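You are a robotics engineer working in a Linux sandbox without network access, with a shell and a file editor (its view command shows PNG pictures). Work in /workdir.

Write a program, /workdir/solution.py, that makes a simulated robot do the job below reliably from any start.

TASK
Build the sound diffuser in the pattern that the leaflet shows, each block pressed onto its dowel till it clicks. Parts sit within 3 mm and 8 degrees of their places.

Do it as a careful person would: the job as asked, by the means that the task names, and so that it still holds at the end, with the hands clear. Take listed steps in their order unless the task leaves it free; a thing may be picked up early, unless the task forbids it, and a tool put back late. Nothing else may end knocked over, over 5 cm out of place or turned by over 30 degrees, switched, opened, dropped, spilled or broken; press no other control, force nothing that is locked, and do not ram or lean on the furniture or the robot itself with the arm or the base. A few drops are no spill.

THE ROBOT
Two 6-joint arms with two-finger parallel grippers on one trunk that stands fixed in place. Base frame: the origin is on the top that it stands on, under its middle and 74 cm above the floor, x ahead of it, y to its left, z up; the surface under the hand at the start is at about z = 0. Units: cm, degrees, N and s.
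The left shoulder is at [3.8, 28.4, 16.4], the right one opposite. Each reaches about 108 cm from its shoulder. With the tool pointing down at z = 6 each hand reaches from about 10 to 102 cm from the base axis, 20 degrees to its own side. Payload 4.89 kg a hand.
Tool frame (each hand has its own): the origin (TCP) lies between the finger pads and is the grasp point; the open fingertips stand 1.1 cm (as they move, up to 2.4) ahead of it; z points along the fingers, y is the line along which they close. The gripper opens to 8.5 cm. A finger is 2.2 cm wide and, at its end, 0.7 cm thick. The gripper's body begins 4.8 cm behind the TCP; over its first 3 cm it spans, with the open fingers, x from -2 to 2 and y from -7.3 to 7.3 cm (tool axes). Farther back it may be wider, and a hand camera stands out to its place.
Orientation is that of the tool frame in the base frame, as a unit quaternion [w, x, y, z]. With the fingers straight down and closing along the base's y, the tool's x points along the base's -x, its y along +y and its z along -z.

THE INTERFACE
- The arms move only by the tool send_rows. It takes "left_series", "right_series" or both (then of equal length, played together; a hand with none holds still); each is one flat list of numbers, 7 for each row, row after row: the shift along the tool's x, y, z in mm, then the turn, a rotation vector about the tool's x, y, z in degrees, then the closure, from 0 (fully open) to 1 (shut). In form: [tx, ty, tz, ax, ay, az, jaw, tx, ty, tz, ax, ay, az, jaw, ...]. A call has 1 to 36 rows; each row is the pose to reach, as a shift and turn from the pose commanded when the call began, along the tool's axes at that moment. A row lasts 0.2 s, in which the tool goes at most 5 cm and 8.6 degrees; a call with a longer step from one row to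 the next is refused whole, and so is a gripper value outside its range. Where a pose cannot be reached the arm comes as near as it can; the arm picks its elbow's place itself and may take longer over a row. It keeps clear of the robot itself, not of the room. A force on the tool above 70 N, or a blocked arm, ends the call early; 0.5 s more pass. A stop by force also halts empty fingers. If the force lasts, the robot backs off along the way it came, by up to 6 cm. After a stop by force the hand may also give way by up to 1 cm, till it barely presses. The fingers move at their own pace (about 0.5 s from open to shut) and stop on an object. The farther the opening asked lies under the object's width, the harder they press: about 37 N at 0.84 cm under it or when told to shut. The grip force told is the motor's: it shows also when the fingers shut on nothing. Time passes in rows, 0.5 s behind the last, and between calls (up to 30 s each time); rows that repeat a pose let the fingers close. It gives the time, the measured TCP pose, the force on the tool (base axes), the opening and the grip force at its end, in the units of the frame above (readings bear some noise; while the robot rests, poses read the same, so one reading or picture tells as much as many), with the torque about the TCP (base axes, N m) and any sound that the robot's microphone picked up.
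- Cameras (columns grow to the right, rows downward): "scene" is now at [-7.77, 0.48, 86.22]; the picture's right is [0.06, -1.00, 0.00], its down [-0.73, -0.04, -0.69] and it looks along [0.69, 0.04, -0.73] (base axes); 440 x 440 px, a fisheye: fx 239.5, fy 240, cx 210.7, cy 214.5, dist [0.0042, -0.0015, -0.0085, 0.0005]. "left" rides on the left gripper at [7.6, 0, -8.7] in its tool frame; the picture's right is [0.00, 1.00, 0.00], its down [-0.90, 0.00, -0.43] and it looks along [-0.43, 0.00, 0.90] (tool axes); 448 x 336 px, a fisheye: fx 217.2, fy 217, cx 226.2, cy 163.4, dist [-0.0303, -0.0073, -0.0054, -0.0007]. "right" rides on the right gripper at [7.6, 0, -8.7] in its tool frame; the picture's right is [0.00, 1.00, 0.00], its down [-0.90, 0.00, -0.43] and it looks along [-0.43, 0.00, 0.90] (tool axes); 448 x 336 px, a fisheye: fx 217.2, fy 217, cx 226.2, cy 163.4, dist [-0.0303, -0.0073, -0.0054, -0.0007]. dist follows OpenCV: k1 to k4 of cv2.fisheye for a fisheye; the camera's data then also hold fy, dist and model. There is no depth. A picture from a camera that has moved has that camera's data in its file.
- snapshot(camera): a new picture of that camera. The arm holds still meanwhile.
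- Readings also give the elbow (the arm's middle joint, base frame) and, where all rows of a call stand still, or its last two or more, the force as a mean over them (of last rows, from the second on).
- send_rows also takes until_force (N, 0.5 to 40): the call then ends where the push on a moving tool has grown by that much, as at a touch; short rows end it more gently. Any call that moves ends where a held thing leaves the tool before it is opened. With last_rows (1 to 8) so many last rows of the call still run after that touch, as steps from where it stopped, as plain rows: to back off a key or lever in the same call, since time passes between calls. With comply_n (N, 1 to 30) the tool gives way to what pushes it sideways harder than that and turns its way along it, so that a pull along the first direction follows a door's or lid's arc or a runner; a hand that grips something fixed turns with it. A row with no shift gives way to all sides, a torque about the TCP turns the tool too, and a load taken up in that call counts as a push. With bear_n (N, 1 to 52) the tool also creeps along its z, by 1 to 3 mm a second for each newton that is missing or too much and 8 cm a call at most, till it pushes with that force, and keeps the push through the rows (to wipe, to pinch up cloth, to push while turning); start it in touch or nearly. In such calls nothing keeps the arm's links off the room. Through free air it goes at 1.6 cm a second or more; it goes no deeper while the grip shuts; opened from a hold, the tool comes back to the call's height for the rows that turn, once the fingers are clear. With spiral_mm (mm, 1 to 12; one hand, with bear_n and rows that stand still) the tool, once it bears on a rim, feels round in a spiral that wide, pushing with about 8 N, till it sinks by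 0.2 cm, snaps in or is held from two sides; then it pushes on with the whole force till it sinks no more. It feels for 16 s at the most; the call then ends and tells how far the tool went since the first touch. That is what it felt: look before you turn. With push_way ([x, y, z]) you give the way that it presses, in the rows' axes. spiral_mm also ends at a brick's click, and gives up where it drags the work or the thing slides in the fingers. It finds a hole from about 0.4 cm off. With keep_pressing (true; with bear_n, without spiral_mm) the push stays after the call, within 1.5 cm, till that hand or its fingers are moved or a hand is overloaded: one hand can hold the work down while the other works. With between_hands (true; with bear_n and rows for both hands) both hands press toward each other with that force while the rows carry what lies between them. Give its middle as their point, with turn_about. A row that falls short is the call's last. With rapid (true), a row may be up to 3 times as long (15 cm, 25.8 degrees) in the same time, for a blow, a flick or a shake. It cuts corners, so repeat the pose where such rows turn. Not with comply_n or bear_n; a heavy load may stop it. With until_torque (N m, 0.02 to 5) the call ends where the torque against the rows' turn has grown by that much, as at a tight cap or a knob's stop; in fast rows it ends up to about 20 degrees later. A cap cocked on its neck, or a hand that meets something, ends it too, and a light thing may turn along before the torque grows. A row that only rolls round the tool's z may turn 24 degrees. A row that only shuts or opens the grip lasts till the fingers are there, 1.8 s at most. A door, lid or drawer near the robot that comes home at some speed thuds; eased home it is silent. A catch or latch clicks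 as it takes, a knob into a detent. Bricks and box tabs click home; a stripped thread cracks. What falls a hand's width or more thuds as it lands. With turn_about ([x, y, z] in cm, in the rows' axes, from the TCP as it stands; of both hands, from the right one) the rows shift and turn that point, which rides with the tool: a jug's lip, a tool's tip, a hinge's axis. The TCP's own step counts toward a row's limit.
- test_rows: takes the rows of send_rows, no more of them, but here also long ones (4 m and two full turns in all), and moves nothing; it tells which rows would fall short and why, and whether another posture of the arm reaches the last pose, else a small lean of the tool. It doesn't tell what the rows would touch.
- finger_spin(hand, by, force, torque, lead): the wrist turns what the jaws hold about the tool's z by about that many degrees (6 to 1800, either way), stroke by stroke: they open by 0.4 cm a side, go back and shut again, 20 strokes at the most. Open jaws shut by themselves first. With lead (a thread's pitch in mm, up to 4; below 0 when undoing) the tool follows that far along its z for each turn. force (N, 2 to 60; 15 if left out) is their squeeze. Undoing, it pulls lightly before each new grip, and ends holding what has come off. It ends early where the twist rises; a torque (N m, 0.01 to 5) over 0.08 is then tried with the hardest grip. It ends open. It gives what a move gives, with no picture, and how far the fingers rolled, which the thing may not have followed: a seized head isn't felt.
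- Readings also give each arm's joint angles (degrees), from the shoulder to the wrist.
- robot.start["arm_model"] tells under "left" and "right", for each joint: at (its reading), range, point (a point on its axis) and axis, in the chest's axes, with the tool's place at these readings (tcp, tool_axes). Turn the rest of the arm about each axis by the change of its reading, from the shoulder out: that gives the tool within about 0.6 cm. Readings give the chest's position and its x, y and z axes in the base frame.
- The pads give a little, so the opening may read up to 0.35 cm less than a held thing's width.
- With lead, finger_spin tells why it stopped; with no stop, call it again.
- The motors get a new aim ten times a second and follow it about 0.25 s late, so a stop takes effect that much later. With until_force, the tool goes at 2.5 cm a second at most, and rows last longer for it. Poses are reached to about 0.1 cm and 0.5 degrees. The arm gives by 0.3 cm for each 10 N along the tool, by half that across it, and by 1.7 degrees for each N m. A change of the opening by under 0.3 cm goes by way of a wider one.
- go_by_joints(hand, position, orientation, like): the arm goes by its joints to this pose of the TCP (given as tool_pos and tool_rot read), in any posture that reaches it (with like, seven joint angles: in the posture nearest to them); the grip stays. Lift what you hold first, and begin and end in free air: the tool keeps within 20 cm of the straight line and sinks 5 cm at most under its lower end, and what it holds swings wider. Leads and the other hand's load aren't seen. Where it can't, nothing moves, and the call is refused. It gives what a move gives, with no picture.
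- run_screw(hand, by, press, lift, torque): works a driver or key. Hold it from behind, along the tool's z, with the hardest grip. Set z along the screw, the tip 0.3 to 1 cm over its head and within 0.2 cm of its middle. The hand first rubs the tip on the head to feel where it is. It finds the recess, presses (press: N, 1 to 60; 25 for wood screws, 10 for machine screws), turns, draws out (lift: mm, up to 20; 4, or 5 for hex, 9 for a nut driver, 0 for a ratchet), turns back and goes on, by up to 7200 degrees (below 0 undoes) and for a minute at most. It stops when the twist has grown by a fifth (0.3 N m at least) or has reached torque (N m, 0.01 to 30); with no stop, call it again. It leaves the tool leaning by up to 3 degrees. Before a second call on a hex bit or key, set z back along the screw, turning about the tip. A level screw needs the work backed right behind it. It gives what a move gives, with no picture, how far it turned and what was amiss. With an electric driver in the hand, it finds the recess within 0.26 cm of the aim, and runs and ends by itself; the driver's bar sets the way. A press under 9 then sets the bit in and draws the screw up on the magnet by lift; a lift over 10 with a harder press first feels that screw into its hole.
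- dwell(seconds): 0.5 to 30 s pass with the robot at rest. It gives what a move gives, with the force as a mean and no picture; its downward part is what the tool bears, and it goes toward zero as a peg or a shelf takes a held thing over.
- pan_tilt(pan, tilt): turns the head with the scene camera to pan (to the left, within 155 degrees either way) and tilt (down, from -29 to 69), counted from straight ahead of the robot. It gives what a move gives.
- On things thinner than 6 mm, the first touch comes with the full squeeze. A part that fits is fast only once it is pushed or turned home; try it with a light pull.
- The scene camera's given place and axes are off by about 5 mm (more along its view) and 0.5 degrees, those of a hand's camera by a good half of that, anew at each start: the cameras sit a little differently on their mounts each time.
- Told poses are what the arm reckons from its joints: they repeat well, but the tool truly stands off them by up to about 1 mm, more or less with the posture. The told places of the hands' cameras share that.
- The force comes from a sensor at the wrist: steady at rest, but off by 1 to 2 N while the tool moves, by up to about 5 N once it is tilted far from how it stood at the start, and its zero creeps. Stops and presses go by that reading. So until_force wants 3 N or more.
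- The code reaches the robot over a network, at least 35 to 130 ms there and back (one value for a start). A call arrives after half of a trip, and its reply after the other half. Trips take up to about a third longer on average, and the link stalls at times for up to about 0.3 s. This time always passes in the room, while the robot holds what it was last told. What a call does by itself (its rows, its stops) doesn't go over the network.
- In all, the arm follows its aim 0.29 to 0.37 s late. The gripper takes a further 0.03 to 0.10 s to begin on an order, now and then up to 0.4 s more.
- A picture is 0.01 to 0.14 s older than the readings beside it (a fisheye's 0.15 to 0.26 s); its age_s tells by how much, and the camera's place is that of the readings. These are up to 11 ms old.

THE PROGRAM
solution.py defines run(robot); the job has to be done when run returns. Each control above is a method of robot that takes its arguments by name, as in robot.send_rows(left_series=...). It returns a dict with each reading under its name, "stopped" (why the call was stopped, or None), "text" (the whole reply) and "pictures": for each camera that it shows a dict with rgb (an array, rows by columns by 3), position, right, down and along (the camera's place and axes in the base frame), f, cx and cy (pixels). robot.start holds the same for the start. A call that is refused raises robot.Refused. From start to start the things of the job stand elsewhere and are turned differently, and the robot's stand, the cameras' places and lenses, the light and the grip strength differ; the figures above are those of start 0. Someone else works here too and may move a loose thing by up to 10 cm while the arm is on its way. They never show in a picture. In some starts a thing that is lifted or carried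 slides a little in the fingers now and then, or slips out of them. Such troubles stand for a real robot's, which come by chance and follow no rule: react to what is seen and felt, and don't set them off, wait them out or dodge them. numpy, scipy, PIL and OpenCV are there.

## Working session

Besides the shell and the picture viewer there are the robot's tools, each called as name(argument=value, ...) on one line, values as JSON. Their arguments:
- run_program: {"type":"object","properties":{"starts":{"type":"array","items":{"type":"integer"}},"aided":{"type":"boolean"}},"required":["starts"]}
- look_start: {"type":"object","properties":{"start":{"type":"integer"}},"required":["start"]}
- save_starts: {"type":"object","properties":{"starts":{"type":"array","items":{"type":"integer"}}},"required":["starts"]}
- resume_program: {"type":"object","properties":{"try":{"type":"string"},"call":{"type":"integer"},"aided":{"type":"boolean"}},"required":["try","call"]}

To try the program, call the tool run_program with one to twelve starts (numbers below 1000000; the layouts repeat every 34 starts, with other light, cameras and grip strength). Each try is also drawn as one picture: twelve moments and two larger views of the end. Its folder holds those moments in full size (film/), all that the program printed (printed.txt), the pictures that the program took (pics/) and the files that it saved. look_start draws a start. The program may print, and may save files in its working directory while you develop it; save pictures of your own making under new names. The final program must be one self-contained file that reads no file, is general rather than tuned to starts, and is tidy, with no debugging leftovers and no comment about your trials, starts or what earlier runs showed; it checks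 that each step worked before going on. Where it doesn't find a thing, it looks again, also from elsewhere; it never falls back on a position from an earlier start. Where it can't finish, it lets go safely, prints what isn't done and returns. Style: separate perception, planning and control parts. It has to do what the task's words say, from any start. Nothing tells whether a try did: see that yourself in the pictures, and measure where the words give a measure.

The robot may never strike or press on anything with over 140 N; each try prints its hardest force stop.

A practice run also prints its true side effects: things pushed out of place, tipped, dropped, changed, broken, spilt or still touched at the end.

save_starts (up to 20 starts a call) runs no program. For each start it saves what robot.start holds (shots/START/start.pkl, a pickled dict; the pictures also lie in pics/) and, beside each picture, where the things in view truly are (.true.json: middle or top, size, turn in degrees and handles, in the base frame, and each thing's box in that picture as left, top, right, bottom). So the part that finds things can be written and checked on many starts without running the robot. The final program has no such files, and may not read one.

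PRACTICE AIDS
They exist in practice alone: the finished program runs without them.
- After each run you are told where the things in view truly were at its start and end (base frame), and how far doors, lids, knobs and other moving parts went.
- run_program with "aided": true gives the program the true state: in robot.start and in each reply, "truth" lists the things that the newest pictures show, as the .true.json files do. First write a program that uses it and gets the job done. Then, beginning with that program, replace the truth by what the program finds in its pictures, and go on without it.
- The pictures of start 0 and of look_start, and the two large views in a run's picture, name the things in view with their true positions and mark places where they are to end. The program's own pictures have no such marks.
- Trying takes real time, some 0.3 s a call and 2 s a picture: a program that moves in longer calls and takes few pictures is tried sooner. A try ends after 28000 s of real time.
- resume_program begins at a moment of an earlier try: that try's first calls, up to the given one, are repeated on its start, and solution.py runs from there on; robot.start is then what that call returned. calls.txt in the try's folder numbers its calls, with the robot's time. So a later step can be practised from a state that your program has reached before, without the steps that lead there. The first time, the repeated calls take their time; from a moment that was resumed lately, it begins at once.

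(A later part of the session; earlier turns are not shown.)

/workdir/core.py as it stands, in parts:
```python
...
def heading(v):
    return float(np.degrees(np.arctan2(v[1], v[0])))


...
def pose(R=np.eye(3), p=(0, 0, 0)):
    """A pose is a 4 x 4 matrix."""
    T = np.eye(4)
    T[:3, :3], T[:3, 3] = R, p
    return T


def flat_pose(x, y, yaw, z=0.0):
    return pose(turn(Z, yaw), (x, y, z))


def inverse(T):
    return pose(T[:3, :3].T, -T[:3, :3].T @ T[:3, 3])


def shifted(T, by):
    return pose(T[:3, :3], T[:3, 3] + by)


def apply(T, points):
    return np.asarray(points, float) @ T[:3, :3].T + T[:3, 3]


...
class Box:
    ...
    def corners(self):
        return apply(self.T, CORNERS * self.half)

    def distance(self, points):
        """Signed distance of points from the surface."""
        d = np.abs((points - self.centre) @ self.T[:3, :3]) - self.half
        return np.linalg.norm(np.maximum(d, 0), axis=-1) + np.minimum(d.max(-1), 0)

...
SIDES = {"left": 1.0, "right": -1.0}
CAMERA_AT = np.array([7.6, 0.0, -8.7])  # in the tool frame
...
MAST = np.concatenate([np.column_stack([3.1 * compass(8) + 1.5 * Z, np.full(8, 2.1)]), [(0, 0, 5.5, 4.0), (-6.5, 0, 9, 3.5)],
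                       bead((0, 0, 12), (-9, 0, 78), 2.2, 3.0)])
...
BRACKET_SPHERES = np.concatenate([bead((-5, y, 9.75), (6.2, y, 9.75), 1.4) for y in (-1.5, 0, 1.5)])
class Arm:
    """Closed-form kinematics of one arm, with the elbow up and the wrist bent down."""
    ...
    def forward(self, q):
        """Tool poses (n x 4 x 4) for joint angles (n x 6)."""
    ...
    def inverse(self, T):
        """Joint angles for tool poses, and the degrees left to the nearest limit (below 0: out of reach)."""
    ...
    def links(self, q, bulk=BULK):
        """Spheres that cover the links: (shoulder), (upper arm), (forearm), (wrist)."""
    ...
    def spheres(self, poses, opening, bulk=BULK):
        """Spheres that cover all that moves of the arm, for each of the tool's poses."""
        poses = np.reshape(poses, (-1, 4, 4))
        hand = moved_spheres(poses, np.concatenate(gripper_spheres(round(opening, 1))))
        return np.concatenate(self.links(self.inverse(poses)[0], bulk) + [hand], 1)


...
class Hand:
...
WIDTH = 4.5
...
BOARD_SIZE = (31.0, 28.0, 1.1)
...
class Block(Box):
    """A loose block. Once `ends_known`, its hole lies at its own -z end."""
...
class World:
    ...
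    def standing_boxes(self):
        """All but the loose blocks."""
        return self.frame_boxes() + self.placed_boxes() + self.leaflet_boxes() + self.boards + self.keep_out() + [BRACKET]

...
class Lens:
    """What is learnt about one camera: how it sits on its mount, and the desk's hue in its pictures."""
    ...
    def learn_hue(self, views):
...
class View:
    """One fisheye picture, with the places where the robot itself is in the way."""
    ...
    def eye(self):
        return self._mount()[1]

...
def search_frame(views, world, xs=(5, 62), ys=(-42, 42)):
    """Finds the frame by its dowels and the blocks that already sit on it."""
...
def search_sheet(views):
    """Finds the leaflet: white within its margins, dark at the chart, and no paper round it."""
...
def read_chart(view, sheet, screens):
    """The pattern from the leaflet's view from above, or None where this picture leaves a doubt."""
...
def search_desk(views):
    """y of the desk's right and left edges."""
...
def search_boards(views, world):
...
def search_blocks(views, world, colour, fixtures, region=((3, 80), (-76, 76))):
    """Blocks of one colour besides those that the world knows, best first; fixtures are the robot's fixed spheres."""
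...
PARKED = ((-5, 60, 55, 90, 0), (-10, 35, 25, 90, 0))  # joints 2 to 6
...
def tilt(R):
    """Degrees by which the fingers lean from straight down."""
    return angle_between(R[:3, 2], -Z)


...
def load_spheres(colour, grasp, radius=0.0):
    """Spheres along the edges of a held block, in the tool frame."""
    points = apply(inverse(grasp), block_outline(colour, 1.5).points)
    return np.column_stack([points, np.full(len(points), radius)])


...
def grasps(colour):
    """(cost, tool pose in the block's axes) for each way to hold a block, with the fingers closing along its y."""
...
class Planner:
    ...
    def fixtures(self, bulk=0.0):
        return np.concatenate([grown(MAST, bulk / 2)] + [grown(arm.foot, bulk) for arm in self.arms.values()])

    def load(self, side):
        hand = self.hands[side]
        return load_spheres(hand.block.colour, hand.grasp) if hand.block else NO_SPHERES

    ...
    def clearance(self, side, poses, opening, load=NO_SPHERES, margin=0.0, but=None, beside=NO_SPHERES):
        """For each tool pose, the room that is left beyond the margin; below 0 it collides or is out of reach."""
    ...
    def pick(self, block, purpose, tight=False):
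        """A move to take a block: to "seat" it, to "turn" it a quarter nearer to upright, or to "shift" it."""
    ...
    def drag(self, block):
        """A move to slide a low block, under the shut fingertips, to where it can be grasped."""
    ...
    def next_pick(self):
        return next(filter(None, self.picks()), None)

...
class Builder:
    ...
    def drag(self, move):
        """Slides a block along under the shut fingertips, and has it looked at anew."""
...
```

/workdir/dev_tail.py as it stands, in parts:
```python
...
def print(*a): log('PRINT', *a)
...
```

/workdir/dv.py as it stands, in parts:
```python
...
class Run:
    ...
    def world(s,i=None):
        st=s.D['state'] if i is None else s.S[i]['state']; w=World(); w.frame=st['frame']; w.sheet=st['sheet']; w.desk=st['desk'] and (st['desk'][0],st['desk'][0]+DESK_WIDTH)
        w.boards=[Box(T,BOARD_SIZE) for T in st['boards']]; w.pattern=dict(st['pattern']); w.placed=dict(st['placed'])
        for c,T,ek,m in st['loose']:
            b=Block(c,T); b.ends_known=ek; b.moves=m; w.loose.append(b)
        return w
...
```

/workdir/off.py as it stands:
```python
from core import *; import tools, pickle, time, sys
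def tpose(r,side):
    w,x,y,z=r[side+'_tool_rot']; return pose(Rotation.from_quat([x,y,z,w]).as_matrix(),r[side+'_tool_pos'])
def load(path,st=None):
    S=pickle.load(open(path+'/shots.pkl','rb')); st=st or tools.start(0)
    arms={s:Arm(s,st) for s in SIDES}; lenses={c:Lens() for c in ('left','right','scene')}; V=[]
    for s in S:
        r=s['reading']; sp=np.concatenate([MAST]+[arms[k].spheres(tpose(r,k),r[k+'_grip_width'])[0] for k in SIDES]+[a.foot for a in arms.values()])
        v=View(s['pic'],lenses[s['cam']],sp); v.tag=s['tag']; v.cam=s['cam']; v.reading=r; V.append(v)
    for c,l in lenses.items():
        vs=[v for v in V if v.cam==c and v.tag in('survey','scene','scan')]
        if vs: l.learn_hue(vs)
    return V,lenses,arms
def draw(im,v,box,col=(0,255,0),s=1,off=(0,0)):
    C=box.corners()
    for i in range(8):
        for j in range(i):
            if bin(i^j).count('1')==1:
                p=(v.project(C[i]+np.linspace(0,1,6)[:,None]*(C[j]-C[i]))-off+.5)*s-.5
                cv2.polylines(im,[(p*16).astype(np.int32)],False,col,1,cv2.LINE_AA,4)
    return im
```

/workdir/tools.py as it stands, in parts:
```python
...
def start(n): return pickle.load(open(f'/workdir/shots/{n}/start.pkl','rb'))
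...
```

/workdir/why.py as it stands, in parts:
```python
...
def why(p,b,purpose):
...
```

View /workdir/runs/039_start609/film.png

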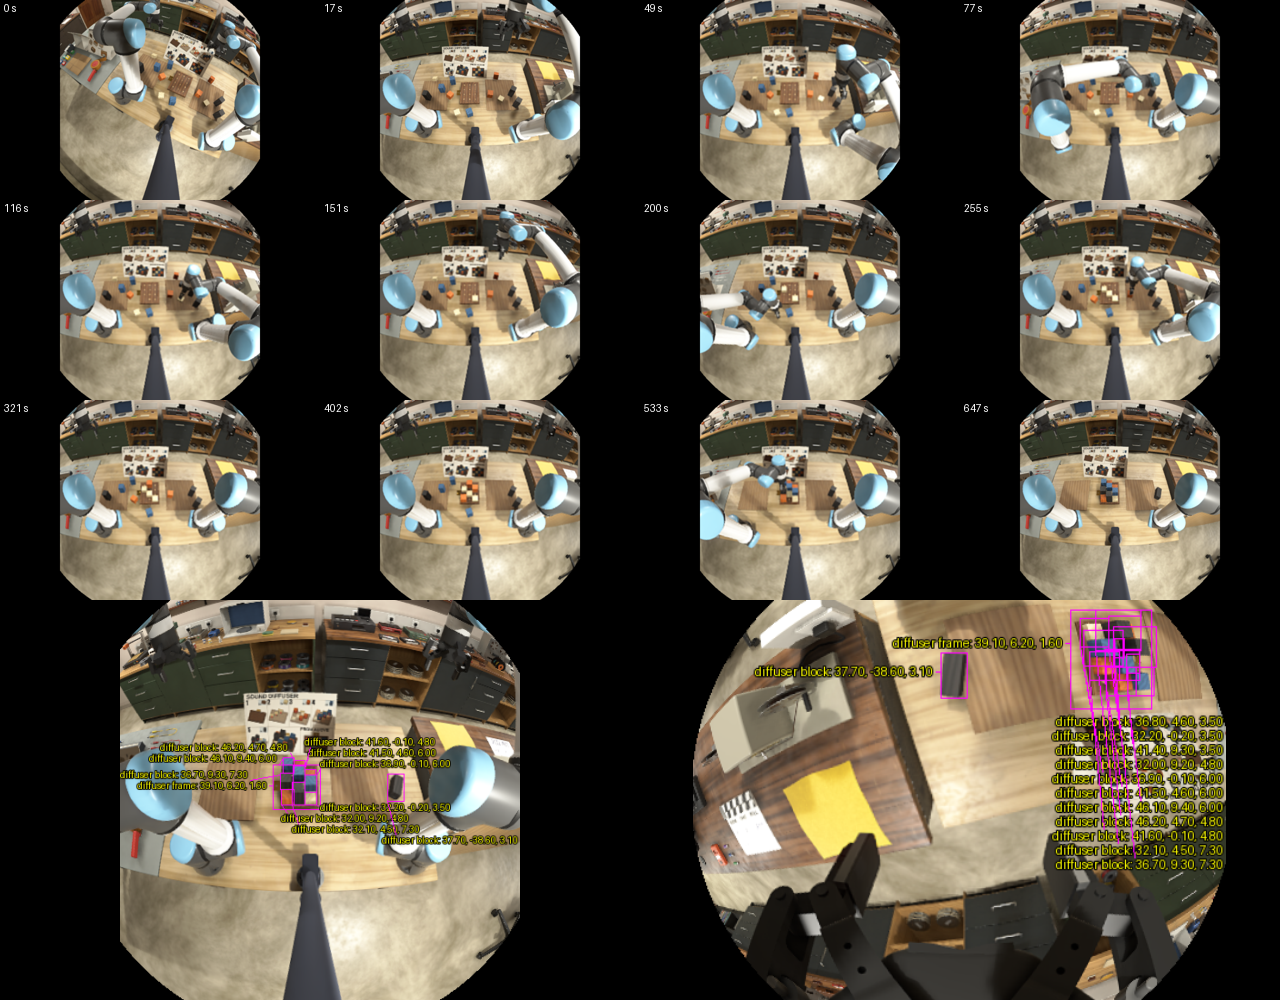

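```bash
cd /workdir; ls runs/039_start609 runs/039_start609/pics | head -150 | tr '\n' ' '; echo; tail -70 runs/039_start609/calls.txt | cut -c1-160; cat dv.py; cat dev_tail.py | head -150
```

```text
runs/039_start609: calls.txt film film.png pics printed.txt solution.py  runs/039_start609/pics: 000_left.json 000_left.png 000_right.json 000_right.png 000_scene.json 000_scene.png 005_left.json 005_left.png 007_left.json 007_left.png 011_right.json 011_right.png 013_right.json 013_right.png 017_scene.json 017_scene.png 019_left.json 019_left.png 022_left.json 022_left.png 024_left.json 024_left.png 026_left.json 026_left.png 029_left.json 029_left.png 031_left.json 031_left.png 033_left.json 033_left.png 036_left.json 036_left.png 040_right.json 040_right.png 042_right.json 042_right.png 044_right.json 044_right.png 047_right.json 047_right.png 049_right.json 049_right.png 051_right.json 051_right.png 054_right.json 054_right.png 056_right.json 056_right.png 062_left.json 062_left.png 064_left.json 064_left.png 068_left.json 068_left.png 075_right.json 075_right.png 077_right.json 077_right.png 082_right.json 082_right.png 085_right.json 085_right.png 092_right.json 092_right.png 096_right.json 096_right.png 111_left.json 111_left.png 118_left.json 118_left.png 120_left.json 120_left.png 131_left.json 131_left.png 138_left.json 138_left.png 140_left.json 140_left.png 152_left.json 152_left.png 154_left.json 154_left.png 157_left.json 157_left.png 162_left.json 162_left.png 167_right.json 167_right.png 173_right.json 173_right.png 177_right.json 177_right.png 179_right.json 179_right.png 182_right.json 182_right.png 186_right.json 186_right.png 192_right.json 192_right.png 195_right.json 195_right.png 206_left.json 206_left.png 212_left.json 212_left.png 215_left.json 215_left.png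 227_right.json 227_right.png 233_right.json 233_right.png 235_right.json 235_right.png 248_left.json 248_left.png 254_left.json 254_left.png 256_left.json 256_left.png 266_left.json 266_left.png 273_left.json 273_left.png 275_left.json 275_left.png 285_left.json 285_left.png 291_left.json 291_left.png 293_left.json 293_left.png 303_left.json 303_left.png 309_left.json 309_left.png 311_left.json 311_left.png 322_right.json 322_right.png 332_right.json 
254 491.5 s send_rows
255 498.0 s send_rows
256 502.0 s send_rows
257 503.1 s send_rows
258 504.3 s send_rows
259 506.0 s send_rows
260 507.1 s send_rows
261 510.8 s send_rows
262 510.9 s snapshot
263 512.6 s send_rows
264 513.7 s send_rows
265 517.7 s send_rows
266 519.5 s send_rows
267 521.7 s send_rows
268 521.8 s snapshot
269 525.4 s send_rows
270 525.5 s snapshot
271 526.9 s send_rows
272 533.5 s send_rows
273 537.1 s send_rows
274 538.3 s send_rows
275 540.1 s send_rows
276 541.8 s send_rows
277 542.9 s send_rows
278 546.8 s send_rows
279 550.0 s send_rows
280 550.0 s snapshot
281 551.7 s send_rows
282 552.9 s send_rows
283 556.8 s send_rows
284 558.6 s send_rows
285 561.6 s send_rows
286 562.5 s send_rows
287 564.0 s send_rows
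288 566.5 s send_rows
289 566.6 s snapshot
290 570.4 s send_rows
291 570.5 s snapshot
292 574.2 s send_rows
293 577.5 s send_rows
294 579.3 s send_rows
295 579.4 s snapshot
296 583.9 s send_rows
297 585.2 s send_rows
298 585.3 s snapshot
299 587.0 s send_rows
300 588.1 s send_rows
301 592.2 s send_rows
302 594.0 s send_rows
303 596.2 s send_rows
304 596.3 s snapshot
305 600.3 s send_rows
306 601.9 s send_rows
307 602.0 s snapshot
308 603.4 s send_rows
309 611.1 s send_rows
310 615.1 s send_rows
311 616.3 s send_rows
312 617.4 s send_rows
313 619.2 s send_rows
314 620.3 s send_rows
315 626.4 s send_rows
316 626.5 s snapshot
317 630.7 s send_rows
318 630.8 s snapshot
319 636.4 s send_rows
320 636.5 s snapshot
321 640.8 s send_rows
322 640.8 s snapshot
323 647.0 s send_rows
from core import *; import tools, pickle, time, sys, glob
from off import tpose, draw
np.set_printoptions(precision=2, suppress=True, linewidth=200)
class Run:
    def __init__(s, name):
        s.path=glob.glob('runs/'+name)[0]; s.D=pickle.load(open(s.path+'/dev.pkl','rb')); s.S=s.D['shots']
        st=tools.start(0); s.arms={k:Arm(k,st) for k in SIDES}
    def view(s,i):
        sh=s.S[i]; r=sh['reading']; pic=dict(sh['pic']); pic['rgb']=cv2.imdecode(sh['png'],1)
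        sp=np.concatenate([MAST,BRACKET_SPHERES]+[s.arms[k].spheres(tpose(r,k),r[k+'_grip_width'],(1,0,0,0))[0] for k in SIDES]+[a.foot for a in s.arms.values()])
        if not hasattr(s,'lenses'):
            s.lenses={}
            for c,(e,h) in s.D['state']['lenses'].items():
                l=Lens(); l.error=e; l.hue=h; s.lenses[c]=l
        v=View(pic,s.lenses[sh['cam']],sp); v.cam=sh['cam']; v.reading=r; v.state=sh['state']; v.n=i; return v
    def world(s,i=None):
        st=s.D['state'] if i is None else s.S[i]['state']; w=World(); w.frame=st['frame']; w.sheet=st['sheet']; w.desk=st['desk'] and (st['desk'][0],st['desk'][0]+DESK_WIDTH)
        w.boards=[Box(T,BOARD_SIZE) for T in st['boards']]; w.pattern=dict(st['pattern']); w.placed=dict(st['placed'])
        for c,T,ek,m in st['loose']:
            b=Block(c,T); b.ends_known=ek; b.moves=m; w.loose.append(b)
        return w
    def planner(s,i=None):
        st=s.D['state'] if i is None else s.S[i]['state']; w=s.world(i)
        hands={k:Hand(T,o,Block(c,np.eye(4)) if c else None,g) for k,(T,o,c,g) in st['hands'].items()}
        p=Planner(s.arms,hands,w); p.hold_yaw=False; return p
    def img(s,i,sc=1,boxes=True):
        v=s.view(i); im=np.ascontiguousarray(cv2.resize(v.rgb.astype(np.uint8),None,fx=sc,fy=sc,interpolation=cv2.INTER_CUBIC))
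        if boxes:
            w=s.world(i)
            for b in w.loose+w.placed_boxes()+w.frame_boxes()[:1]:
                if v.sees(b.centre[None]).all() or True:
                    if (b.centre-v.eye)@v.axes[2]>2: draw(im,v,b,(0,255,0),sc)
            for k,(T,o,c,g) in v.state['hands'].items():
                if c: draw(im,v,Box(tpose(v.reading,k)@inverse(g),block_size(c)),(255,0,255),sc)
        cv2.putText(im,f"{i} {v.cam} t={v.reading['t']:.0f}",(4,14),0,0.45,(255,255,0),1); return im
def save(ims,path,cols=3):
    h=max(i.shape[0] for i in ims); w=max(i.shape[1] for i in ims); rows=(len(ims)+cols-1)//cols
    M=np.zeros((rows*h,cols*w,3),np.uint8)
    for k,i in enumerate(ims): M[k//cols*h:k//cols*h+i.shape[0],k%cols*w:k%cols*w+i.shape[1]]=i
    cv2.imwrite(path,M[...,::-1])
if __name__=='__main__':
    R=Run(sys.argv[1]); save([R.img(int(i),1,sys.argv[2]=='b') for i in sys.argv[3:]],'v/a.png',min(3,len(sys.argv)-3))


# ---------------- dev instrumentation
import pickle, time, traceback, builtins
np.set_printoptions(precision=2, suppress=True, linewidth=200)
_S = dict(shots=[], t0=time.time(), b=None, calls=0)
def log(*a):
    b = _S['b']
    with open('log.txt', 'a') as f: builtins.print(f"[{b.body.reading['t'] if b else 0:.0f} p{len(_S['shots'])}]", *a, file=f)
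def print(*a): log('PRINT', *a)
def bs(b): return f"{b.colour}{b.centre} t{angle_between(b.T[:3,2],Z):.0f} s{b.support:.2f}"
def gs(g): return f"{g[:3,3]} {rotvec(g[:3,:3]@DOWN.T)}"
def spy(owner, name, after):
    f = getattr(owner, name) if owner else globals()[name]
    def g(*a, **k):
        t = time.process_time(); r = f(*a, **k); after(r, time.process_time() - t, *a, **k); return r
    setattr(owner, name, g) if owner else globals().__setitem__(name, g)
def _state():
    b = _S['b']; w = b.world
    return dict(frame=w.frame, sheet=w.sheet, desk=w.desk, boards=[x.T for x in w.boards], loose=[(x.colour, x.T, x.ends_known, x.moves) for x in w.loose], pattern=dict(w.pattern), placed=dict(w.placed),
                hands={s: (h.T, h.opening, h.block.colour if h.block else None, h.grasp) for s, h in b.body.hands.items()}, lenses={c: (l.error, l.hue) for c, l in b.body.lenses.items()})
def _view(r, dt, self, camera, picture):
    r.n = len(_S['shots'])
    _S['shots'].append(dict(cam=camera, pic={k: v for k, v in picture.items() if k != 'rgb'}, png=cv2.imencode('.png', np.asarray(picture['rgb'], np.uint8))[1], tag='',
                            reading={k: v for k, v in self.reading.items() if k not in ('pictures', 'arm_model', 'truth', 'text')}, state=_state()))
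spy(Body, 'view', _view)
def _send(r, dt, self, side, poses, **o):
    _S['calls'] += 1; R = self.reading
    if R['stopped'] or R.get('heard') or 'bear_n' in o: log('  send', side[0], o.get('until_force', 'spiral' if o else ''), 'p', R[side + '_tool_pos'], 'F', R[side + '_ft_force'], 'w', R[side + '_grip_width'], (R['stopped'] or '').replace('stopped in row', '').replace('the force on the tool changed', 'F')[:(150 if 'bear_n' in o else 24 if o else 90)], R.get('heard'))
    elif gap(self.measured(side), poses[-1])[0] > 0.5: log('  SHORT', side[0], poses[-1][:3, 3], R[side + '_tool_pos'], R[side + '_joint angles'], R['text'][:200])
spy(Body, 'send', _send)
spy(Body, 'set_joints', lambda r, dt, s, side, q: log('  JOINTS', side[0], q, s.joints(side), s.reading[side + '_tool_pos'], s.reading['stopped']))
spy(Scout, 'check_shoulders', lambda r, dt, s: log('shoulders', [bs(b) for b in s.world.loose], [s.planner.free_yaws(k) for k in SIDES]))
spy(Scout, 'survey', lambda r, dt, s: log('survey', s.world.desk, s.world.frame[:2, 3], round(heading(s.world.frame[:, 0]), 1), ''.join(c[:3][-1] + c[0] for c in s.world.pattern.values()), [l.error[:3] for l in s.body.lenses.values()], '\n   ' + '\n   '.join(bs(b) for b in s.world.loose)))
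spy(Scout, 'look_at', lambda r, dt, s, p, d, n=1, **k: log('look_at', np.array(p), d, len(r), 'of', n) if d < 43 or not r else 0)
spy(Scout, 'add_blocks', lambda r, dt, s, v, near=None, radius=0: log('add', near, {c: s.missing(c) for c in COLOURS if s.missing(c)}))
spy(Scout, 'lose', lambda r, dt, s, b: log('LOSE', bs(b)))
spy(Scout, 'find_frame', lambda r, dt, s: log('FINDFRAME', s.world.frame[:2, 3], round(heading(s.world.frame[:, 0]), 1)))
spy(Scout, 'track_block', lambda r, dt, s, b, v: log('tracked', bs(b), b.ends_known, len(b.views)))
spy(None, 'hole_contrast', lambda r, dt, v, b, e, s: log('  hole', b.colour, e, round(r, 3), 't', round(angle_between(b.T[:3, 2], Z))) if r is not None else 0)
spy(None, 'fit_held', lambda r, dt, v, c, T: log('  held', c, round(r.support, 2), r.count, (inverse(T) @ r.T)[:3, 3], rotvec((inverse(T) @ r.T)[:3, :3])))
spy(None, 'track_frame', lambda r, dt, v, w, o=(): log('  frame', None if r is None else ((inverse(w.frame) @ r)[:2, 3], round(heading((inverse(w.frame) @ r)[:, 0]), 2)), round(fit_frame([v], w, w.frame if r is None else r, (.15,), o).support, 2)))
spy(Planner, 'next_pick', lambda r, dt, s: log('pick', r and (r.side, bs(r.block), r.opening, 'tilt', round(tilt(r.goal)), 'pitch', round(tilt(inverse(r.block.T) @ r.goal))), f'{dt:.1f}s'))
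spy(Planner, 'set_down', lambda r, dt, s, side: log('set_down', r and (r.goal[:3, 3], round(tilt(r.goal))), f'{dt:.1f}s'))
spy(Planner, 'seating', lambda r, dt, s, side: log('NO SEATING', gs(s.hands[side].grasp)) if not r and tilt(s.hands[side].grasp) < 25 else 0)
spy(Builder, 'leave_on', lambda r, dt, s, side, cell: log('PLACED', cell, s.world.placed[cell], len(s.world.placed)))
_po = Builder.press_on
def _p(self, move): _S['goal'] = move.goal; _S['sp'] = 0; return _po(self, move)
Builder.press_on = _p
_lo = Builder.leave_on
def _l(self, side, cell):
    if 'goal' in _S: log('  ERR', side[0], self.body.hands[side].block.colour, (inverse(_S['goal']) @ self.body.measured(side))[:3, 3], 'spirals', _S['sp'], 'pitch', round(tilt(self.body.hands[side].grasp)))
    return _lo(self, side, cell)
Builder.leave_on = _l
spy(Body, 'search_hole', lambda r, dt, s, side: _S.__setitem__('sp', _S['sp'] + 1))
_init = Builder.__init__
def _i(self, robot): _init(self, robot); _S['b'] = self
Builder.__init__ = _i
_fetch = Builder.fetch
def _f(self):
    if self.body.reading['t'] > 1500: raise Stuck('DEV LIMIT')
    return _fetch(self)
Builder.fetch = _f
_run = run
def run(robot):
    try: _run(robot)
    except Exception: log('CRASH', traceback.format_exc())
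    log('END placed', len(_S['b'].world.placed), 'calls', _S['calls'], 'real', round(time.time() - _S['t0']), 'cpu', round(time.process_time()))
    pickle.dump(dict(shots=_S['shots'], state=_state()), open('dev.pkl', 'wb'))
spy(Planner, 'pressing', lambda r, dt, s, box: log('pressing', box.centre, r and r.side, f'{dt:.1f}s'))
```

```bash
cd /workdir; python3 - <<'E'
import cv2,numpy as np,glob
fs=sorted(glob.glob('runs/039_start609/pics/*.png'))
fs=[f for f in fs if int(f.split('/')[-1][:3])>=295]
print(fs)
ims=[cv2.imread(f) for f in fs]
ims=[i for i in ims if i.shape[1]==448]
while len(ims)%3: ims.append(0*ims[0])
cv2.imwrite('v/a.png',np.vstack([np.hstack(ims[i:i+3]) for i in range(0,len(ims),3)]))
E
cat runs/039_start609/pics/322_right.json; cat tools.py | head -60; cat off.py | head -60
```

```text
['runs/039_start609/pics/303_left.png', 'runs/039_start609/pics/309_left.png', 'runs/039_start609/pics/311_left.png', 'runs/039_start609/pics/322_right.png', 'runs/039_start609/pics/332_right.png', 'runs/039_start609/pics/334_right.png', 'runs/039_start609/pics/338_right.png', 'runs/039_start609/pics/341_right.png', 'runs/039_start609/pics/348_right.png', 'runs/039_start609/pics/351_right.png', 'runs/039_start609/pics/361_right.png', 'runs/039_start609/pics/363_right.png', 'runs/039_start609/pics/365_right.png', 'runs/039_start609/pics/367_right.png']
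{"position": [22.53, -40.86, 26.56], "right": [-0.8046, 0.5938, -0.0011], "down": [0.5364, 0.7276, 0.4277], "along": [0.2548, 0.3436, -0.9038], "f": 217.2, "cx": 226.2, "cy": 163.4, "fy": 217.0, "dist": [-0.0303, -0.0073, -0.0054, -0.0007], "model": "fisheye", "age_s": 0.171}import numpy as np, cv2, json, pickle
from PIL import Image
def mont(ims, cols, path, labels=None):
    h=max(i.shape[0] for i in ims); w=max(i.shape[1] for i in ims)
    rows=(len(ims)+cols-1)//cols
    M=np.zeros((rows*h,cols*w,3),np.uint8)
    for k,i in enumerate(ims):
        i=np.ascontiguousarray(i).copy()
        if i.ndim==2: i=np.dstack([i]*3)
        if labels is not None: cv2.putText(i,str(labels[k]),(3,14),0,0.5,(0,255,0),1)
        M[k//cols*h:k//cols*h+i.shape[0],k%cols*w:k%cols*w+i.shape[1]]=i
    Image.fromarray(M).save(path)
def up(i,s): return cv2.resize(i,None,fx=s,fy=s,interpolation=cv2.INTER_CUBIC)
def start(n): return pickle.load(open(f'/workdir/shots/{n}/start.pkl','rb'))
def truth(n): 
    out=[]
    for c in ('scene','left','right'):
        for t in json.load(open(f'/workdir/shots/{n}/pics/000_{c}.true.json'))['things']:
            if not any(o['name']==t['name'] and o['centre']==t['centre'] for o in out): out.append(t)
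    return out
class Cam:
    def __init__(s,p):
        s.rgb=p['rgb']; s.pos=np.array(p['position'],float); s.R=np.array([p['right'],p['down'],p['along']],float)
        s.f=np.array([p['f'],p['fy']]); s.c=np.array([p['cx'],p['cy']]); s.k=np.array(p['dist'])
    def project(s,P):
        q=(np.asarray(P,float)-s.pos)@s.R.T
        r=np.hypot(q[...,0],q[...,1])+1e-9; t=np.arctan2(r,q[...,2]); t2=t*t
        d=t*(1+t2*(s.k[0]+t2*(s.k[1]+t2*(s.k[2]+t2*s.k[3]))))
        return q[...,:2]*(d/r)[...,None]*s.f+s.c
    def ray(s,uv):
        m=(np.asarray(uv,float)-s.c)/s.f; d=np.linalg.norm(m,axis=-1)+1e-9; t=d.copy()
        for _ in range(12):
            t2=t*t; t=d/(1+t2*(s.k[0]+t2*(s.k[1]+t2*(s.k[2]+t2*s.k[3]))))
        return np.concatenate([m*(np.sin(t)/d)[...,None],np.cos(t)[...,None]],-1)@s.R
    def plane(s,uv,z):
        r=s.ray(uv); return s.pos+r*((z-s.pos[2])/r[...,2])[...,None]
    def warp(s,P):
        uv=s.project(P).astype(np.float32); return cv2.remap(s.rgb,uv[...,0],uv[...,1],cv2.INTER_CUBIC)
def tri(cams,uvs):
    A=np.zeros((3,3)); b=np.zeros(3)
    for c,uv in zip(cams,uvs):
        r=c.ray(uv); M=np.eye(3)-np.outer(r,r); A+=M; b+=M@c.pos
    return np.linalg.solve(A,b)
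def Rz(d):
    c,s=np.cos(np.radians(d)),np.sin(np.radians(d)); return np.array([[c,-s,0],[s,c,0],[0,0,1]])
from core import *; import tools, pickle, time, sys
def tpose(r,side):
    w,x,y,z=r[side+'_tool_rot']; return pose(Rotation.from_quat([x,y,z,w]).as_matrix(),r[side+'_tool_pos'])
def load(path,st=None):
    S=pickle.load(open(path+'/shots.pkl','rb')); st=st or tools.start(0)
    arms={s:Arm(s,st) for s in SIDES}; lenses={c:Lens() for c in ('left','right','scene')}; V=[]
    for s in S:
        r=s['reading']; sp=np.concatenate([MAST]+[arms[k].spheres(tpose(r,k),r[k+'_grip_width'])[0] for k in SIDES]+[a.foot for a in arms.values()])
        v=View(s['pic'],lenses[s['cam']],sp); v.tag=s['tag']; v.cam=s['cam']; v.reading=r; V.append(v)
    for c,l in lenses.items():
        vs=[v for v in V if v.cam==c and v.tag in('survey','scene','scan')]
        if vs: l.learn_hue(vs)
    return V,lenses,arms
def draw(im,v,box,col=(0,255,0),s=1,off=(0,0)):
    C=box.corners()
    for i in range(8):
        for j in range(i):
            if bin(i^j).count('1')==1:
                p=(v.project(C[i]+np.linspace(0,1,6)[:,None]*(C[j]-C[i]))-off+.5)*s-.5
                cv2.polylines(im,[(p*16).astype(np.int32)],False,col,1,cv2.LINE_AA,4)
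    return im
```

View /workdir/v/a.png

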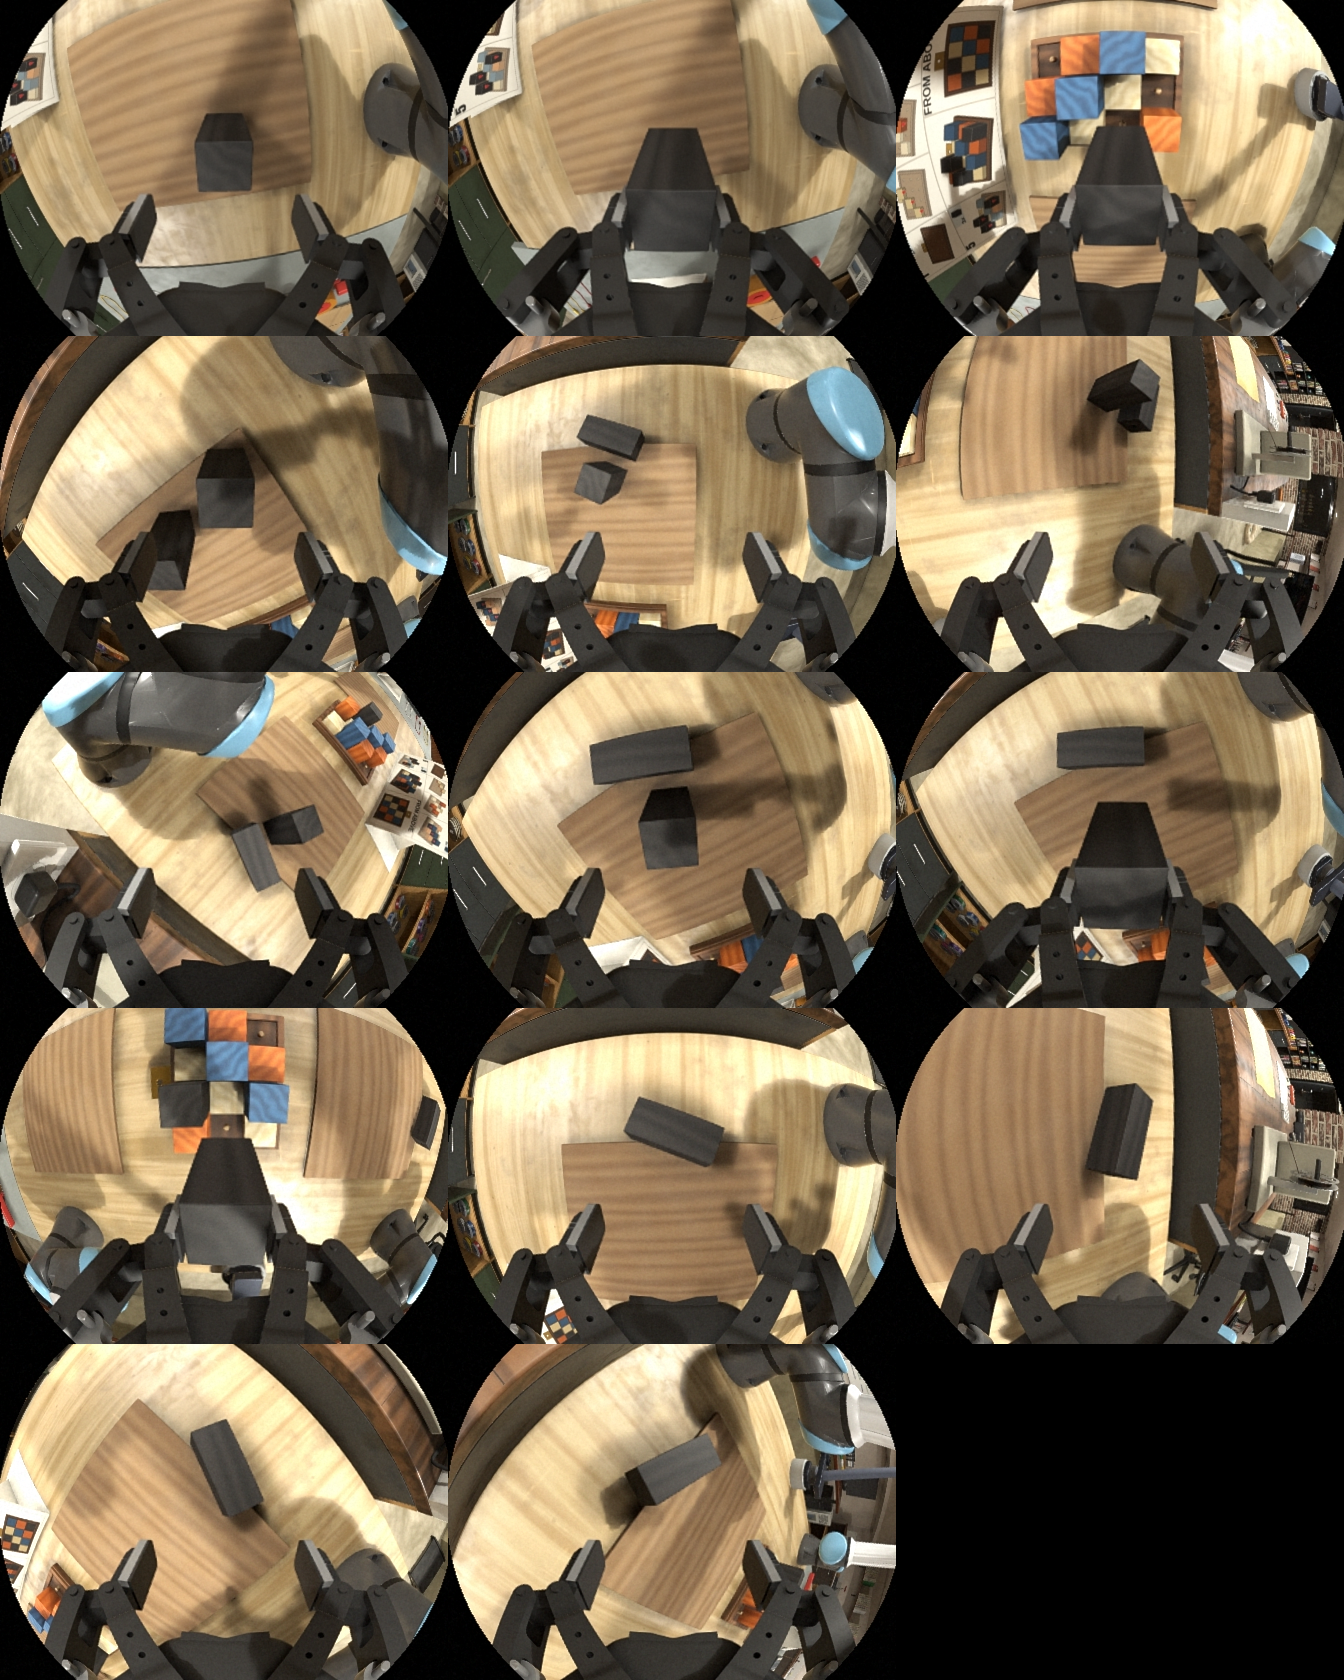

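```bash
cd /workdir; cat why.py | head -50; cat > rp.py <<'E'
"""rebuild views from a final run's pics"""
from core import *; import tools, json, glob
from off import draw
np.set_printoptions(precision=2, suppress=True, linewidth=200)
ST=tools.start(0); ARMS={k:Arm(k,ST) for k in SIDES}
CAMR=np.array([[0,1,0],[-0.9026,0,-0.4305],[-0.4305,0,0.9026]])
def views(run):
    L={c:Lens() for c in ('left','right','scene')}; V={}
    for f in sorted(glob.glob(f'runs/{run}/pics/*.png')):
        n,c=f.split('/')[-1][:-4].split('_')
        if c=='scene': continue
        p=json.load(open(f[:-4]+'.json')); p['rgb']=cv2.imread(f)[...,::-1]
        R=Rotation.from_matrix(np.array([p['right'],p['down'],p['along']]).T@CAMR).as_matrix(); T=pose(R,np.array(p['position'])-R@CAMERA_AT)
        sp=np.concatenate([MAST,BRACKET_SPHERES,ARMS[c].spheres(T,8.5,(1,0,0,0))[0]]+[a.foot for a in ARMS.values()])
        v=View(p,L[c],sp); v.T=T; v.cam=c; v.n=int(n); V[int(n),c]=v
    for c in SIDES: L[c].learn_hue([v for v in V.values() if v.cam==c and 18<v.n<60])
    return V
E
cat > t34.py <<'E'
from rp import *
V=views('039_start609'); sw=[v for v in V.values() if 18<v.n<60]
w=World(); w.desk=search_desk(sw); w.sheet=search_sheet(sw); w.frame=search_frame(sw,w).T; w.boards=search_boards(sw,w)
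print(w.desk,w.frame[:3,3],[(b.centre,heading(b.T[:,0])) for b in w.boards])
w.pattern=read_chart(max(sw,key=lambda v:read_chart(v,w.sheet,[]) is not None),w.sheet,[]); w.placed={c:k for c,k in w.pattern.items() if c!=(2,3)}
hands={k:Hand(ARMS[k].forward(np.array([(-15,*PARKED[0])]))[0]) for k in SIDES}; hands['right'].T=V[367,'right'].T
p=Planner(ARMS,hands,w); p.hold_yaw=False
import pickle
out=[]
for ns in ((361,363),(365,367),(332,334,338)):
    vs=[V[n,'right'] for n in ns]; w.loose=[]
    f=search_blocks(vs,w,'black',p.fixtures(),((28,48),(-48,-28)))
    for b in f: print(ns,b.centre,b.support,'\n',b.T[:3,:3])
    w.loose=f[:1]; out.append(f[0].T)
    print([ (pu,t,p.pick(f[0],pu,t) is not None) for pu in ('turn','shift') for t in (0,1)], p.drag(f[0]) is not None, p.next_pick() is not None)
pickle.dump((w.desk,w.sheet,w.frame,[b.T for b in w.boards],w.pattern,w.placed,out,hands['right'].T),open('s609.pkl','wb'))
E
python3 t34.py
```

```text
from dv import *
import collections
def why(p,b,purpose):
    C=collections.Counter()
    for side in SIDES:
        print(side,'yaws',p.free_yaws(side),p.joints(side).round())
        for cost,g in grasps(b.colour):
            for spin in (0,90,180,270):
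                T=b.T@flat_pose(0,0,spin)@g
                if tilt(T)>MOST_TILT: continue
                if p.later_cost(side,b,g,purpose) is None: C[side,'later']+=1; continue
                q,sp=p.arms[side].inverse(T)
                if sp[0]<1.5: C[side,'reach']+=1; continue
                c=p.clearance(side,T,WIDTH,but=b)[0]
                if c==-9: C[side,'yaw']+=1; continue
                if c<=GRASP_MARGIN: C[side,'shut',round(max(c,-3))]+=1; continue
                ops=[o for o in (7.4,6.4,5.6) if p.clearance(side,T,o,but=b)[0]>GRASP_MARGIN]
                if not ops: C[side,'open']+=1; continue
                ready=p.free_pose(side,[backed(T,by) for by in (7,10,13,17)],FULL_OPENING)
                if ready is None: C[side,'ready']+=1; continue
                if p.clearance(side,straight(ready,T),ops[-1],but=b).min()<=GRASP_MARGIN: C[side,'approach']+=1; continue
                if not p.lift(side,T,b): C[side,'lift']+=1; continue
                if not p.route(side,ready): C[side,'route']+=1; continue
                C[side,'OK']+=1
    print(sorted(C.items(),key=str))
if __name__=='__main__':
    R=Run(sys.argv[1]); p=R.planner(None if sys.argv[2]=='-' else int(sys.argv[2]))
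    print(p.world.desk, p.world.sheet[:3,3])
    for b in p.world.loose:
        if b.colour==p.world.due(): print(b.colour,b.centre,b.T[:3,2],b.ends_known); why(p,b,'shift')
(np.float64(-54.0), np.float64(67.0)) [39.31  4.16 -0.  ] [(array([ 38.5 , -24.  ,   0.55]), 0.0), (array([38.5 , 37.  ,  0.55]), 0.0)]
(361, 363) [ 37.75 -38.82   2.76] 1.0198962172995443 
 [[ 0.36  0.   -0.93]
 [ 0.91  0.23  0.35]
 [ 0.21 -0.97  0.08]]
[('turn', 0, False), ('turn', 1, False), ('shift', 0, False), ('shift', 1, False)] False False
(365, 367) [ 37.51 -38.68   2.73] 0.8333947298382268 
 [[ 0.36 -0.01 -0.93]
 [ 0.91  0.23  0.35]
 [ 0.21 -0.97  0.09]]
[('turn', 0, False), ('turn', 1, False), ('shift', 0, False), ('shift', 1, False)] False False
(332, 334, 338) [ 37.86 -38.81   2.76] 0.9169292467475957 
 [[ 0.36  0.01 -0.93]
 [ 0.9   0.25  0.35]
 [ 0.24 -0.97  0.08]]
(332, 334, 338) [ 38.3  -31.89   6.35] 0.8748896229567213 
 [[ 0.41 -0.91 -0.  ]
 [ 0.91  0.41 -0.  ]
 [ 0.    0.    1.  ]]
[('turn', 0, False), ('turn', 1, False), ('shift', 0, False), ('shift', 1, False)] False False
```

```bash
cd /workdir; cat > t35.py <<'E'
from rp import *; import pickle
from why import why
def setup():
    desk,sheet,frame,boards,pattern,placed,out,hT=pickle.load(open('s609.pkl','rb'))
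    w=World(); w.desk,w.sheet,w.frame,w.pattern,w.placed=desk,sheet,frame,pattern,placed; w.boards=[Box(T,BOARD_SIZE) for T in boards]
    hands={k:Hand(ARMS[k].forward(np.array([(-15,*PARKED[0])]))[0]) for k in SIDES}; hands['right'].T=hT
    p=Planner(ARMS,hands,w); p.hold_yaw=False; w.loose=[Block('black',out[0])]; return p
if __name__=='__main__':
    p=setup(); b=p.world.loose[0]; why(p,b,'shift')
    load=load_spheres('black',np.eye(4),-0.6); P=apply(b.T,load[:,:3])
    print([x.distance(P).min() for x in p.world.boards], P[:,2].min(), b.corners())
    T=b.T@grasps('black')[8][1]
    for cost,g in grasps('black'):
        for spin in (0,90,180,270):
            T=b.T@flat_pose(0,0,spin)@g
            if tilt(T)<30 and cost==0:
                ld=load_spheres('black',inverse(b.T)@T,-0.6)
                print(round(tilt(T)),T[:3,3],[p.clearance('right',T,o,but=b)[0].round(2) for o in (4.5,5.6,7.4)],p.clearance('right',[shifted(T,k*Z) for k in range(1,5)],WIDTH,ld,but=b))
E
python3 t35.py
```

```text
left yaws (np.float64(-170.0), np.float64(170.0)) [-15.  -5.  60.  55.  90.   0.]
right yaws (np.float64(-170.0), np.float64(170.0)) [-20.  19.  97.  74.  88. -71.]
[(('left', 'reach'), 28), (('left', 'shut', -1), 6), (('left', 'shut', -2), 4), (('left', 'shut', -3), 20), (('left', 'shut', 0), 2), (('right', 'reach'), 26), (('right', 'shut', -3), 34)]
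[np.float64(-0.2998879191541661), np.float64(57.66957498711409)] -0.2085820574913293 [[ 41.83 -43.21   4.06]
 [ 32.03 -39.54   4.89]
 [ 41.84 -42.2   -0.33]
 [ 32.04 -38.52   0.51]
 [ 43.45 -39.12   5.01]
 [ 33.65 -35.44   5.84]
 [ 43.46 -38.1    0.63]
 [ 33.66 -34.43   1.46]]
30 [ 34.38 -37.79   4.07] [np.float64(-9.0), np.float64(-9.0), np.float64(-9.0)] [-9. -9. -9. -9.]
30 [ 34.38 -37.79   4.07] [np.float64(-9.0), np.float64(-9.0), np.float64(-9.0)] [-9. -9. -9. -9.]
16 [ 34.69 -37.95   4.18] [np.float64(-4.4), np.float64(-4.4), np.float64(-4.4)] [-3.64 -2.91 -2.15 -1.37]
16 [ 34.69 -37.95   4.18] [np.float64(-4.4), np.float64(-4.4), np.float64(-4.4)] [-3.64 -2.91 -2.15 -1.37]
13 [ 37.74 -39.1    3.96] [np.float64(-3.06), np.float64(-3.06), np.float64(-3.06)] [-3.05 -2.81 -2.26 -1.54]
13 [ 37.74 -39.1    3.96] [np.float64(-3.06), np.float64(-3.06), np.float64(-3.06)] [-3.05 -2.81 -2.26 -1.54]
23 [ 40.8  -40.24   3.66] [np.float64(-3.15), np.float64(-3.15), np.float64(-3.15)] [-3.15 -3.09 -2.71 -2.08]
23 [ 40.8  -40.24   3.66] [np.float64(-3.15), np.float64(-3.15), np.float64(-3.15)] [-3.15 -3.09 -2.71 -2.08]
```

```bash
cd /workdir; cat > t36.py <<'E'
from t35 import *
p=setup(); b=p.world.loose[0]
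T=min((b.T@flat_pose(0,0,s)@g for c,g in grasps('black') for s in (0,90,180,270)),key=tilt)
arm=ARMS['right']; q,sp=arm.inverse(T); print(q,sp)
names=['housing','upper','fore','wrist']
L=arm.links(q)
for n,s in zip(names,L):
    s=s[0]
    for i,box in enumerate(p.world.standing_boxes()):
        d=box.distance(s[:,:3])-s[:,3]
        if d.min()<1: print(n,'box',box.centre-box.half,box.centre+box.half,d.min(),s[d.argmin()],d.argmin())
print(arm.base, arm.shoulder_offset,arm.elbow_offset,arm.wrist_offset,arm.upper,arm.fore,arm.knuckle,arm.hand)
E
python3 t36.py; cat fuzz.py
```

```text
[[-29.54  -9.01 148.32 132.9   78.59 170.87]] [4.13]
fore box [   2. -150.    0.] [ 23.  -55.   29.5] -1.0161644725215195 [ 22.79 -50.72  28.66   5.3 ] 10
wrist box [   2. -150.    0.] [ 23.  -55.   29.5] -2.756203443972555 [ 21.8  -52.46  28.66   5.3 ] 0
[  6.   -42.01  16.4 ] 13.798007080697374 0.7011382849108133 13.396059611301192 42.50478123390351 39.19513362651032 10.001194720345062 24.2042093498375
"""Planner-only simulation of the job on surveyed worlds, with random moves and drops."""
import os; os.environ['OMP_NUM_THREADS']='1'; os.environ['OPENBLAS_NUM_THREADS']='1'
from dv import *
import core, collections, traceback
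class FBody(Body):
    def __init__(s, arms, hands):
        s.arms, s.hands, s.jaws, s.clicked, s.reading = arms, hands, dict.fromkeys(SIDES, 0.0), False, {'stopped': None}
    def measured(s, side): return s.hands[side].T
    def width(s, side): return s.hands[side].opening
    def send(s, side, poses, **o): s.hands[side].T = poses[-1]; return True
    def follow(s, side, legs, stride=4.6, **o): s.hands[side].T = legs[-1][-1]; return True
    def holds_block(s, side): return s.jaws[side] == 1
    def look(s, c): return None
    def wipe(s, side, d): s.hands[side].T = shifted(s.hands[side].T, d)
    def feel(s, side, poses, force, stride=0.5):
        if force == 4: s.hands[side].T = shifted(poses[-1], 1.6 * Z); return True
        if force == 12: s.hands[side].T = shifted(poses[-1], 0.7 * Z); s.clicked = True; return True
        s.hands[side].T = poses[-1]; return False
class FScout(Scout):
    def survey(s): pass
    def find_blocks(s): pass
    def review(s, *a): pass
    def track_held(s, *a): pass
    def track_block(s, b, v):
        if not b.ends_known and b.turns_left() == 1 and s.rng.random() < 0.5: b.turn_ends()
        b.ends_known = True
    def seek_hole(s, b): b.ends_sought = True; s.track_block(b, None)
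core.track_frame = lambda v, w, o=(): w.frame
def place(w, p, b, rng, near, radius, lying):
    others = [x for x in w.loose if x is not b] + w.frame_boxes() + w.placed_boxes() + w.leaflet_boxes()
    for _ in range(300):
        c = near[:2] + radius * rng.uniform(0.2, 1) * compass(360)[rng.integers(360)][:2]
        R = turn(Z, rng.uniform(0, 360)) @ (b.T[:3, :3] if lying is None else lying)
        if np.abs(R[2]).max() < 0.99: R = turn(Z, rng.uniform(0, 360))
        e = np.abs(R) @ b.half; T = pose(R, (*c, e[2])); pts = apply(T, block_outline(b.colour, 1.1).points)
        on = [(Box(x.T, (*BOARD_SIZE[:2], 99)).distance(pts) < 0) for x in w.boards]
        if any(0 < o.mean() < 0.7 for o in on): continue
        if any(o.any() for o in on): T[2, 3] += 1.1; pts = pts + 1.1 * Z
        if not (12 < c[0] < 64 and w.desk[0] + 5 < c[1] < w.desk[1] - 9): continue
        if min(x.distance(pts).min() for x in others) < 0.3: continue
        if sphere_gap(np.column_stack([pts, 0 * pts[:, 0]]), np.concatenate([p.fixtures()] + [p.body_spheres(k) for k in SIDES])) < 1: continue
        if any(Box(T, 2 * b.half).distance(a.shoulder_ball(p.joints(k)[:1]))[0] < 8.7 for k, a in p.arms.items()): continue
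        b.T = T; return
def first_index(R): return next(i for i, s in enumerate(R.S) if s['state']['pattern'])
def simulate(R, seed, verbose=False):
    rng = np.random.default_rng(seed); i = first_index(R); p = R.planner(i); w = p.world
    B = Builder.__new__(Builder); B.world, B.planner, B.body = w, p, FBody(p.arms, p.hands)
    B.scout = FScout(B.body, p, w); B.scout.rng = rng; B.misses = B.fresh_looks = 0
    n = collections.Counter(); take = B.take; msgs = []
    def _take(m):
        n['take'] += 1
        if verbose: print('take', m.side, m.block.colour, m.block.centre, m.block.turns_left(), round(tilt(m.goal)))
        take(m)
        if seed and rng.random() < 0.12:
            h = p.hands[m.side]; b, h.block = h.block, None; B.body.grip(m.side, 8.5); h.T = shifted(h.T, max(0, 20 - h.T[2, 3]) * Z)
            place(w, p, b, rng, b.centre + rng.random() * (w.frame[:3, 3] - b.centre), 12, RESTING[rng.choice(4, p=(.15, .35, .35, .15))]); w.loose.append(b); b.moves = 0; n['drop'] += 1
        if n['take'] > 50: raise Stuck('loop')
    B.take = _take; drag = B.drag
    def _drag(m):
        n['take'] += 1; T = shifted(m.block.T, m.slide)
        if verbose: print('DRAG', m.side, m.block.colour, m.block.centre, m.slide, round(tilt(m.goal)))
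        drag(m); m.block.T = T; msgs.append('drag')
    B.drag = _drag
    for c in COLOURS:
        for b in [b for b in w.loose if b.colour == c][3:]: w.loose.remove(b)
    if seed:
        for k in rng.choice(len(w.loose), 3, replace=False): place(w, p, w.loose[k], rng, w.loose[k].centre, 10, None)
    core.print = lambda *a: msgs.append(' '.join(map(str, a))) or (verbose and print(*a))
    t = time.process_time(); why = ''
    try: B.build()
    except Stuck as e: why = str(e) + ' ' + '; '.join(f"{b.colour}{b.centre.round()}t{b.turns_left()}" for b in w.loose if b.colour == w.due())
    return B, f"placed {len(w.placed)} takes {n['take']} drops {n['drop']} setbacks {len(msgs)} cpu {time.process_time() - t:.0f} {why}"
def worlds():
    best = {}
    for d in sorted(glob.glob('runs/*/dev.pkl')): best[int(d.split('start')[1].split('/')[0]) % 34] = d.split('/')[1]
    return best
def job(a):
    name, seeds = a; R = Run(name); out = []
    for s in seeds:
        try: out.append((name, s, simulate(R, s)[1]))
        except Exception: out.append((name, s, 'CRASH ' + traceback.format_exc()[-300:]))
    return out
if __name__ == '__main__':
    import multiprocessing as mp
    seeds = range(int(sys.argv[1]), int(sys.argv[2])); W = worlds()
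    names = [W[int(k)] for k in sys.argv[3:]] or [W[k] for k in sorted(W)]
    tot = []
    with mp.Pool(2) as P:
        for out in P.imap(job, [(n, seeds) for n in names]):
            for name, s, r in out:
                f = r.split(); tot.append(f)
                if f[0] == 'CRASH' or f[1] != '12' or int(f[3]) - 2 * int(f[5]) > 20 or int(f[7]) > 3: print(name, s, r, flush=True)
    ok = [f for f in tot if f[1] == '12']; print(len(ok), 'of', len(tot), 'mean takes', np.mean([int(f[3]) for f in ok]).round(1), 'cpu', np.mean([int(f[9]) for f in ok]).round())
```

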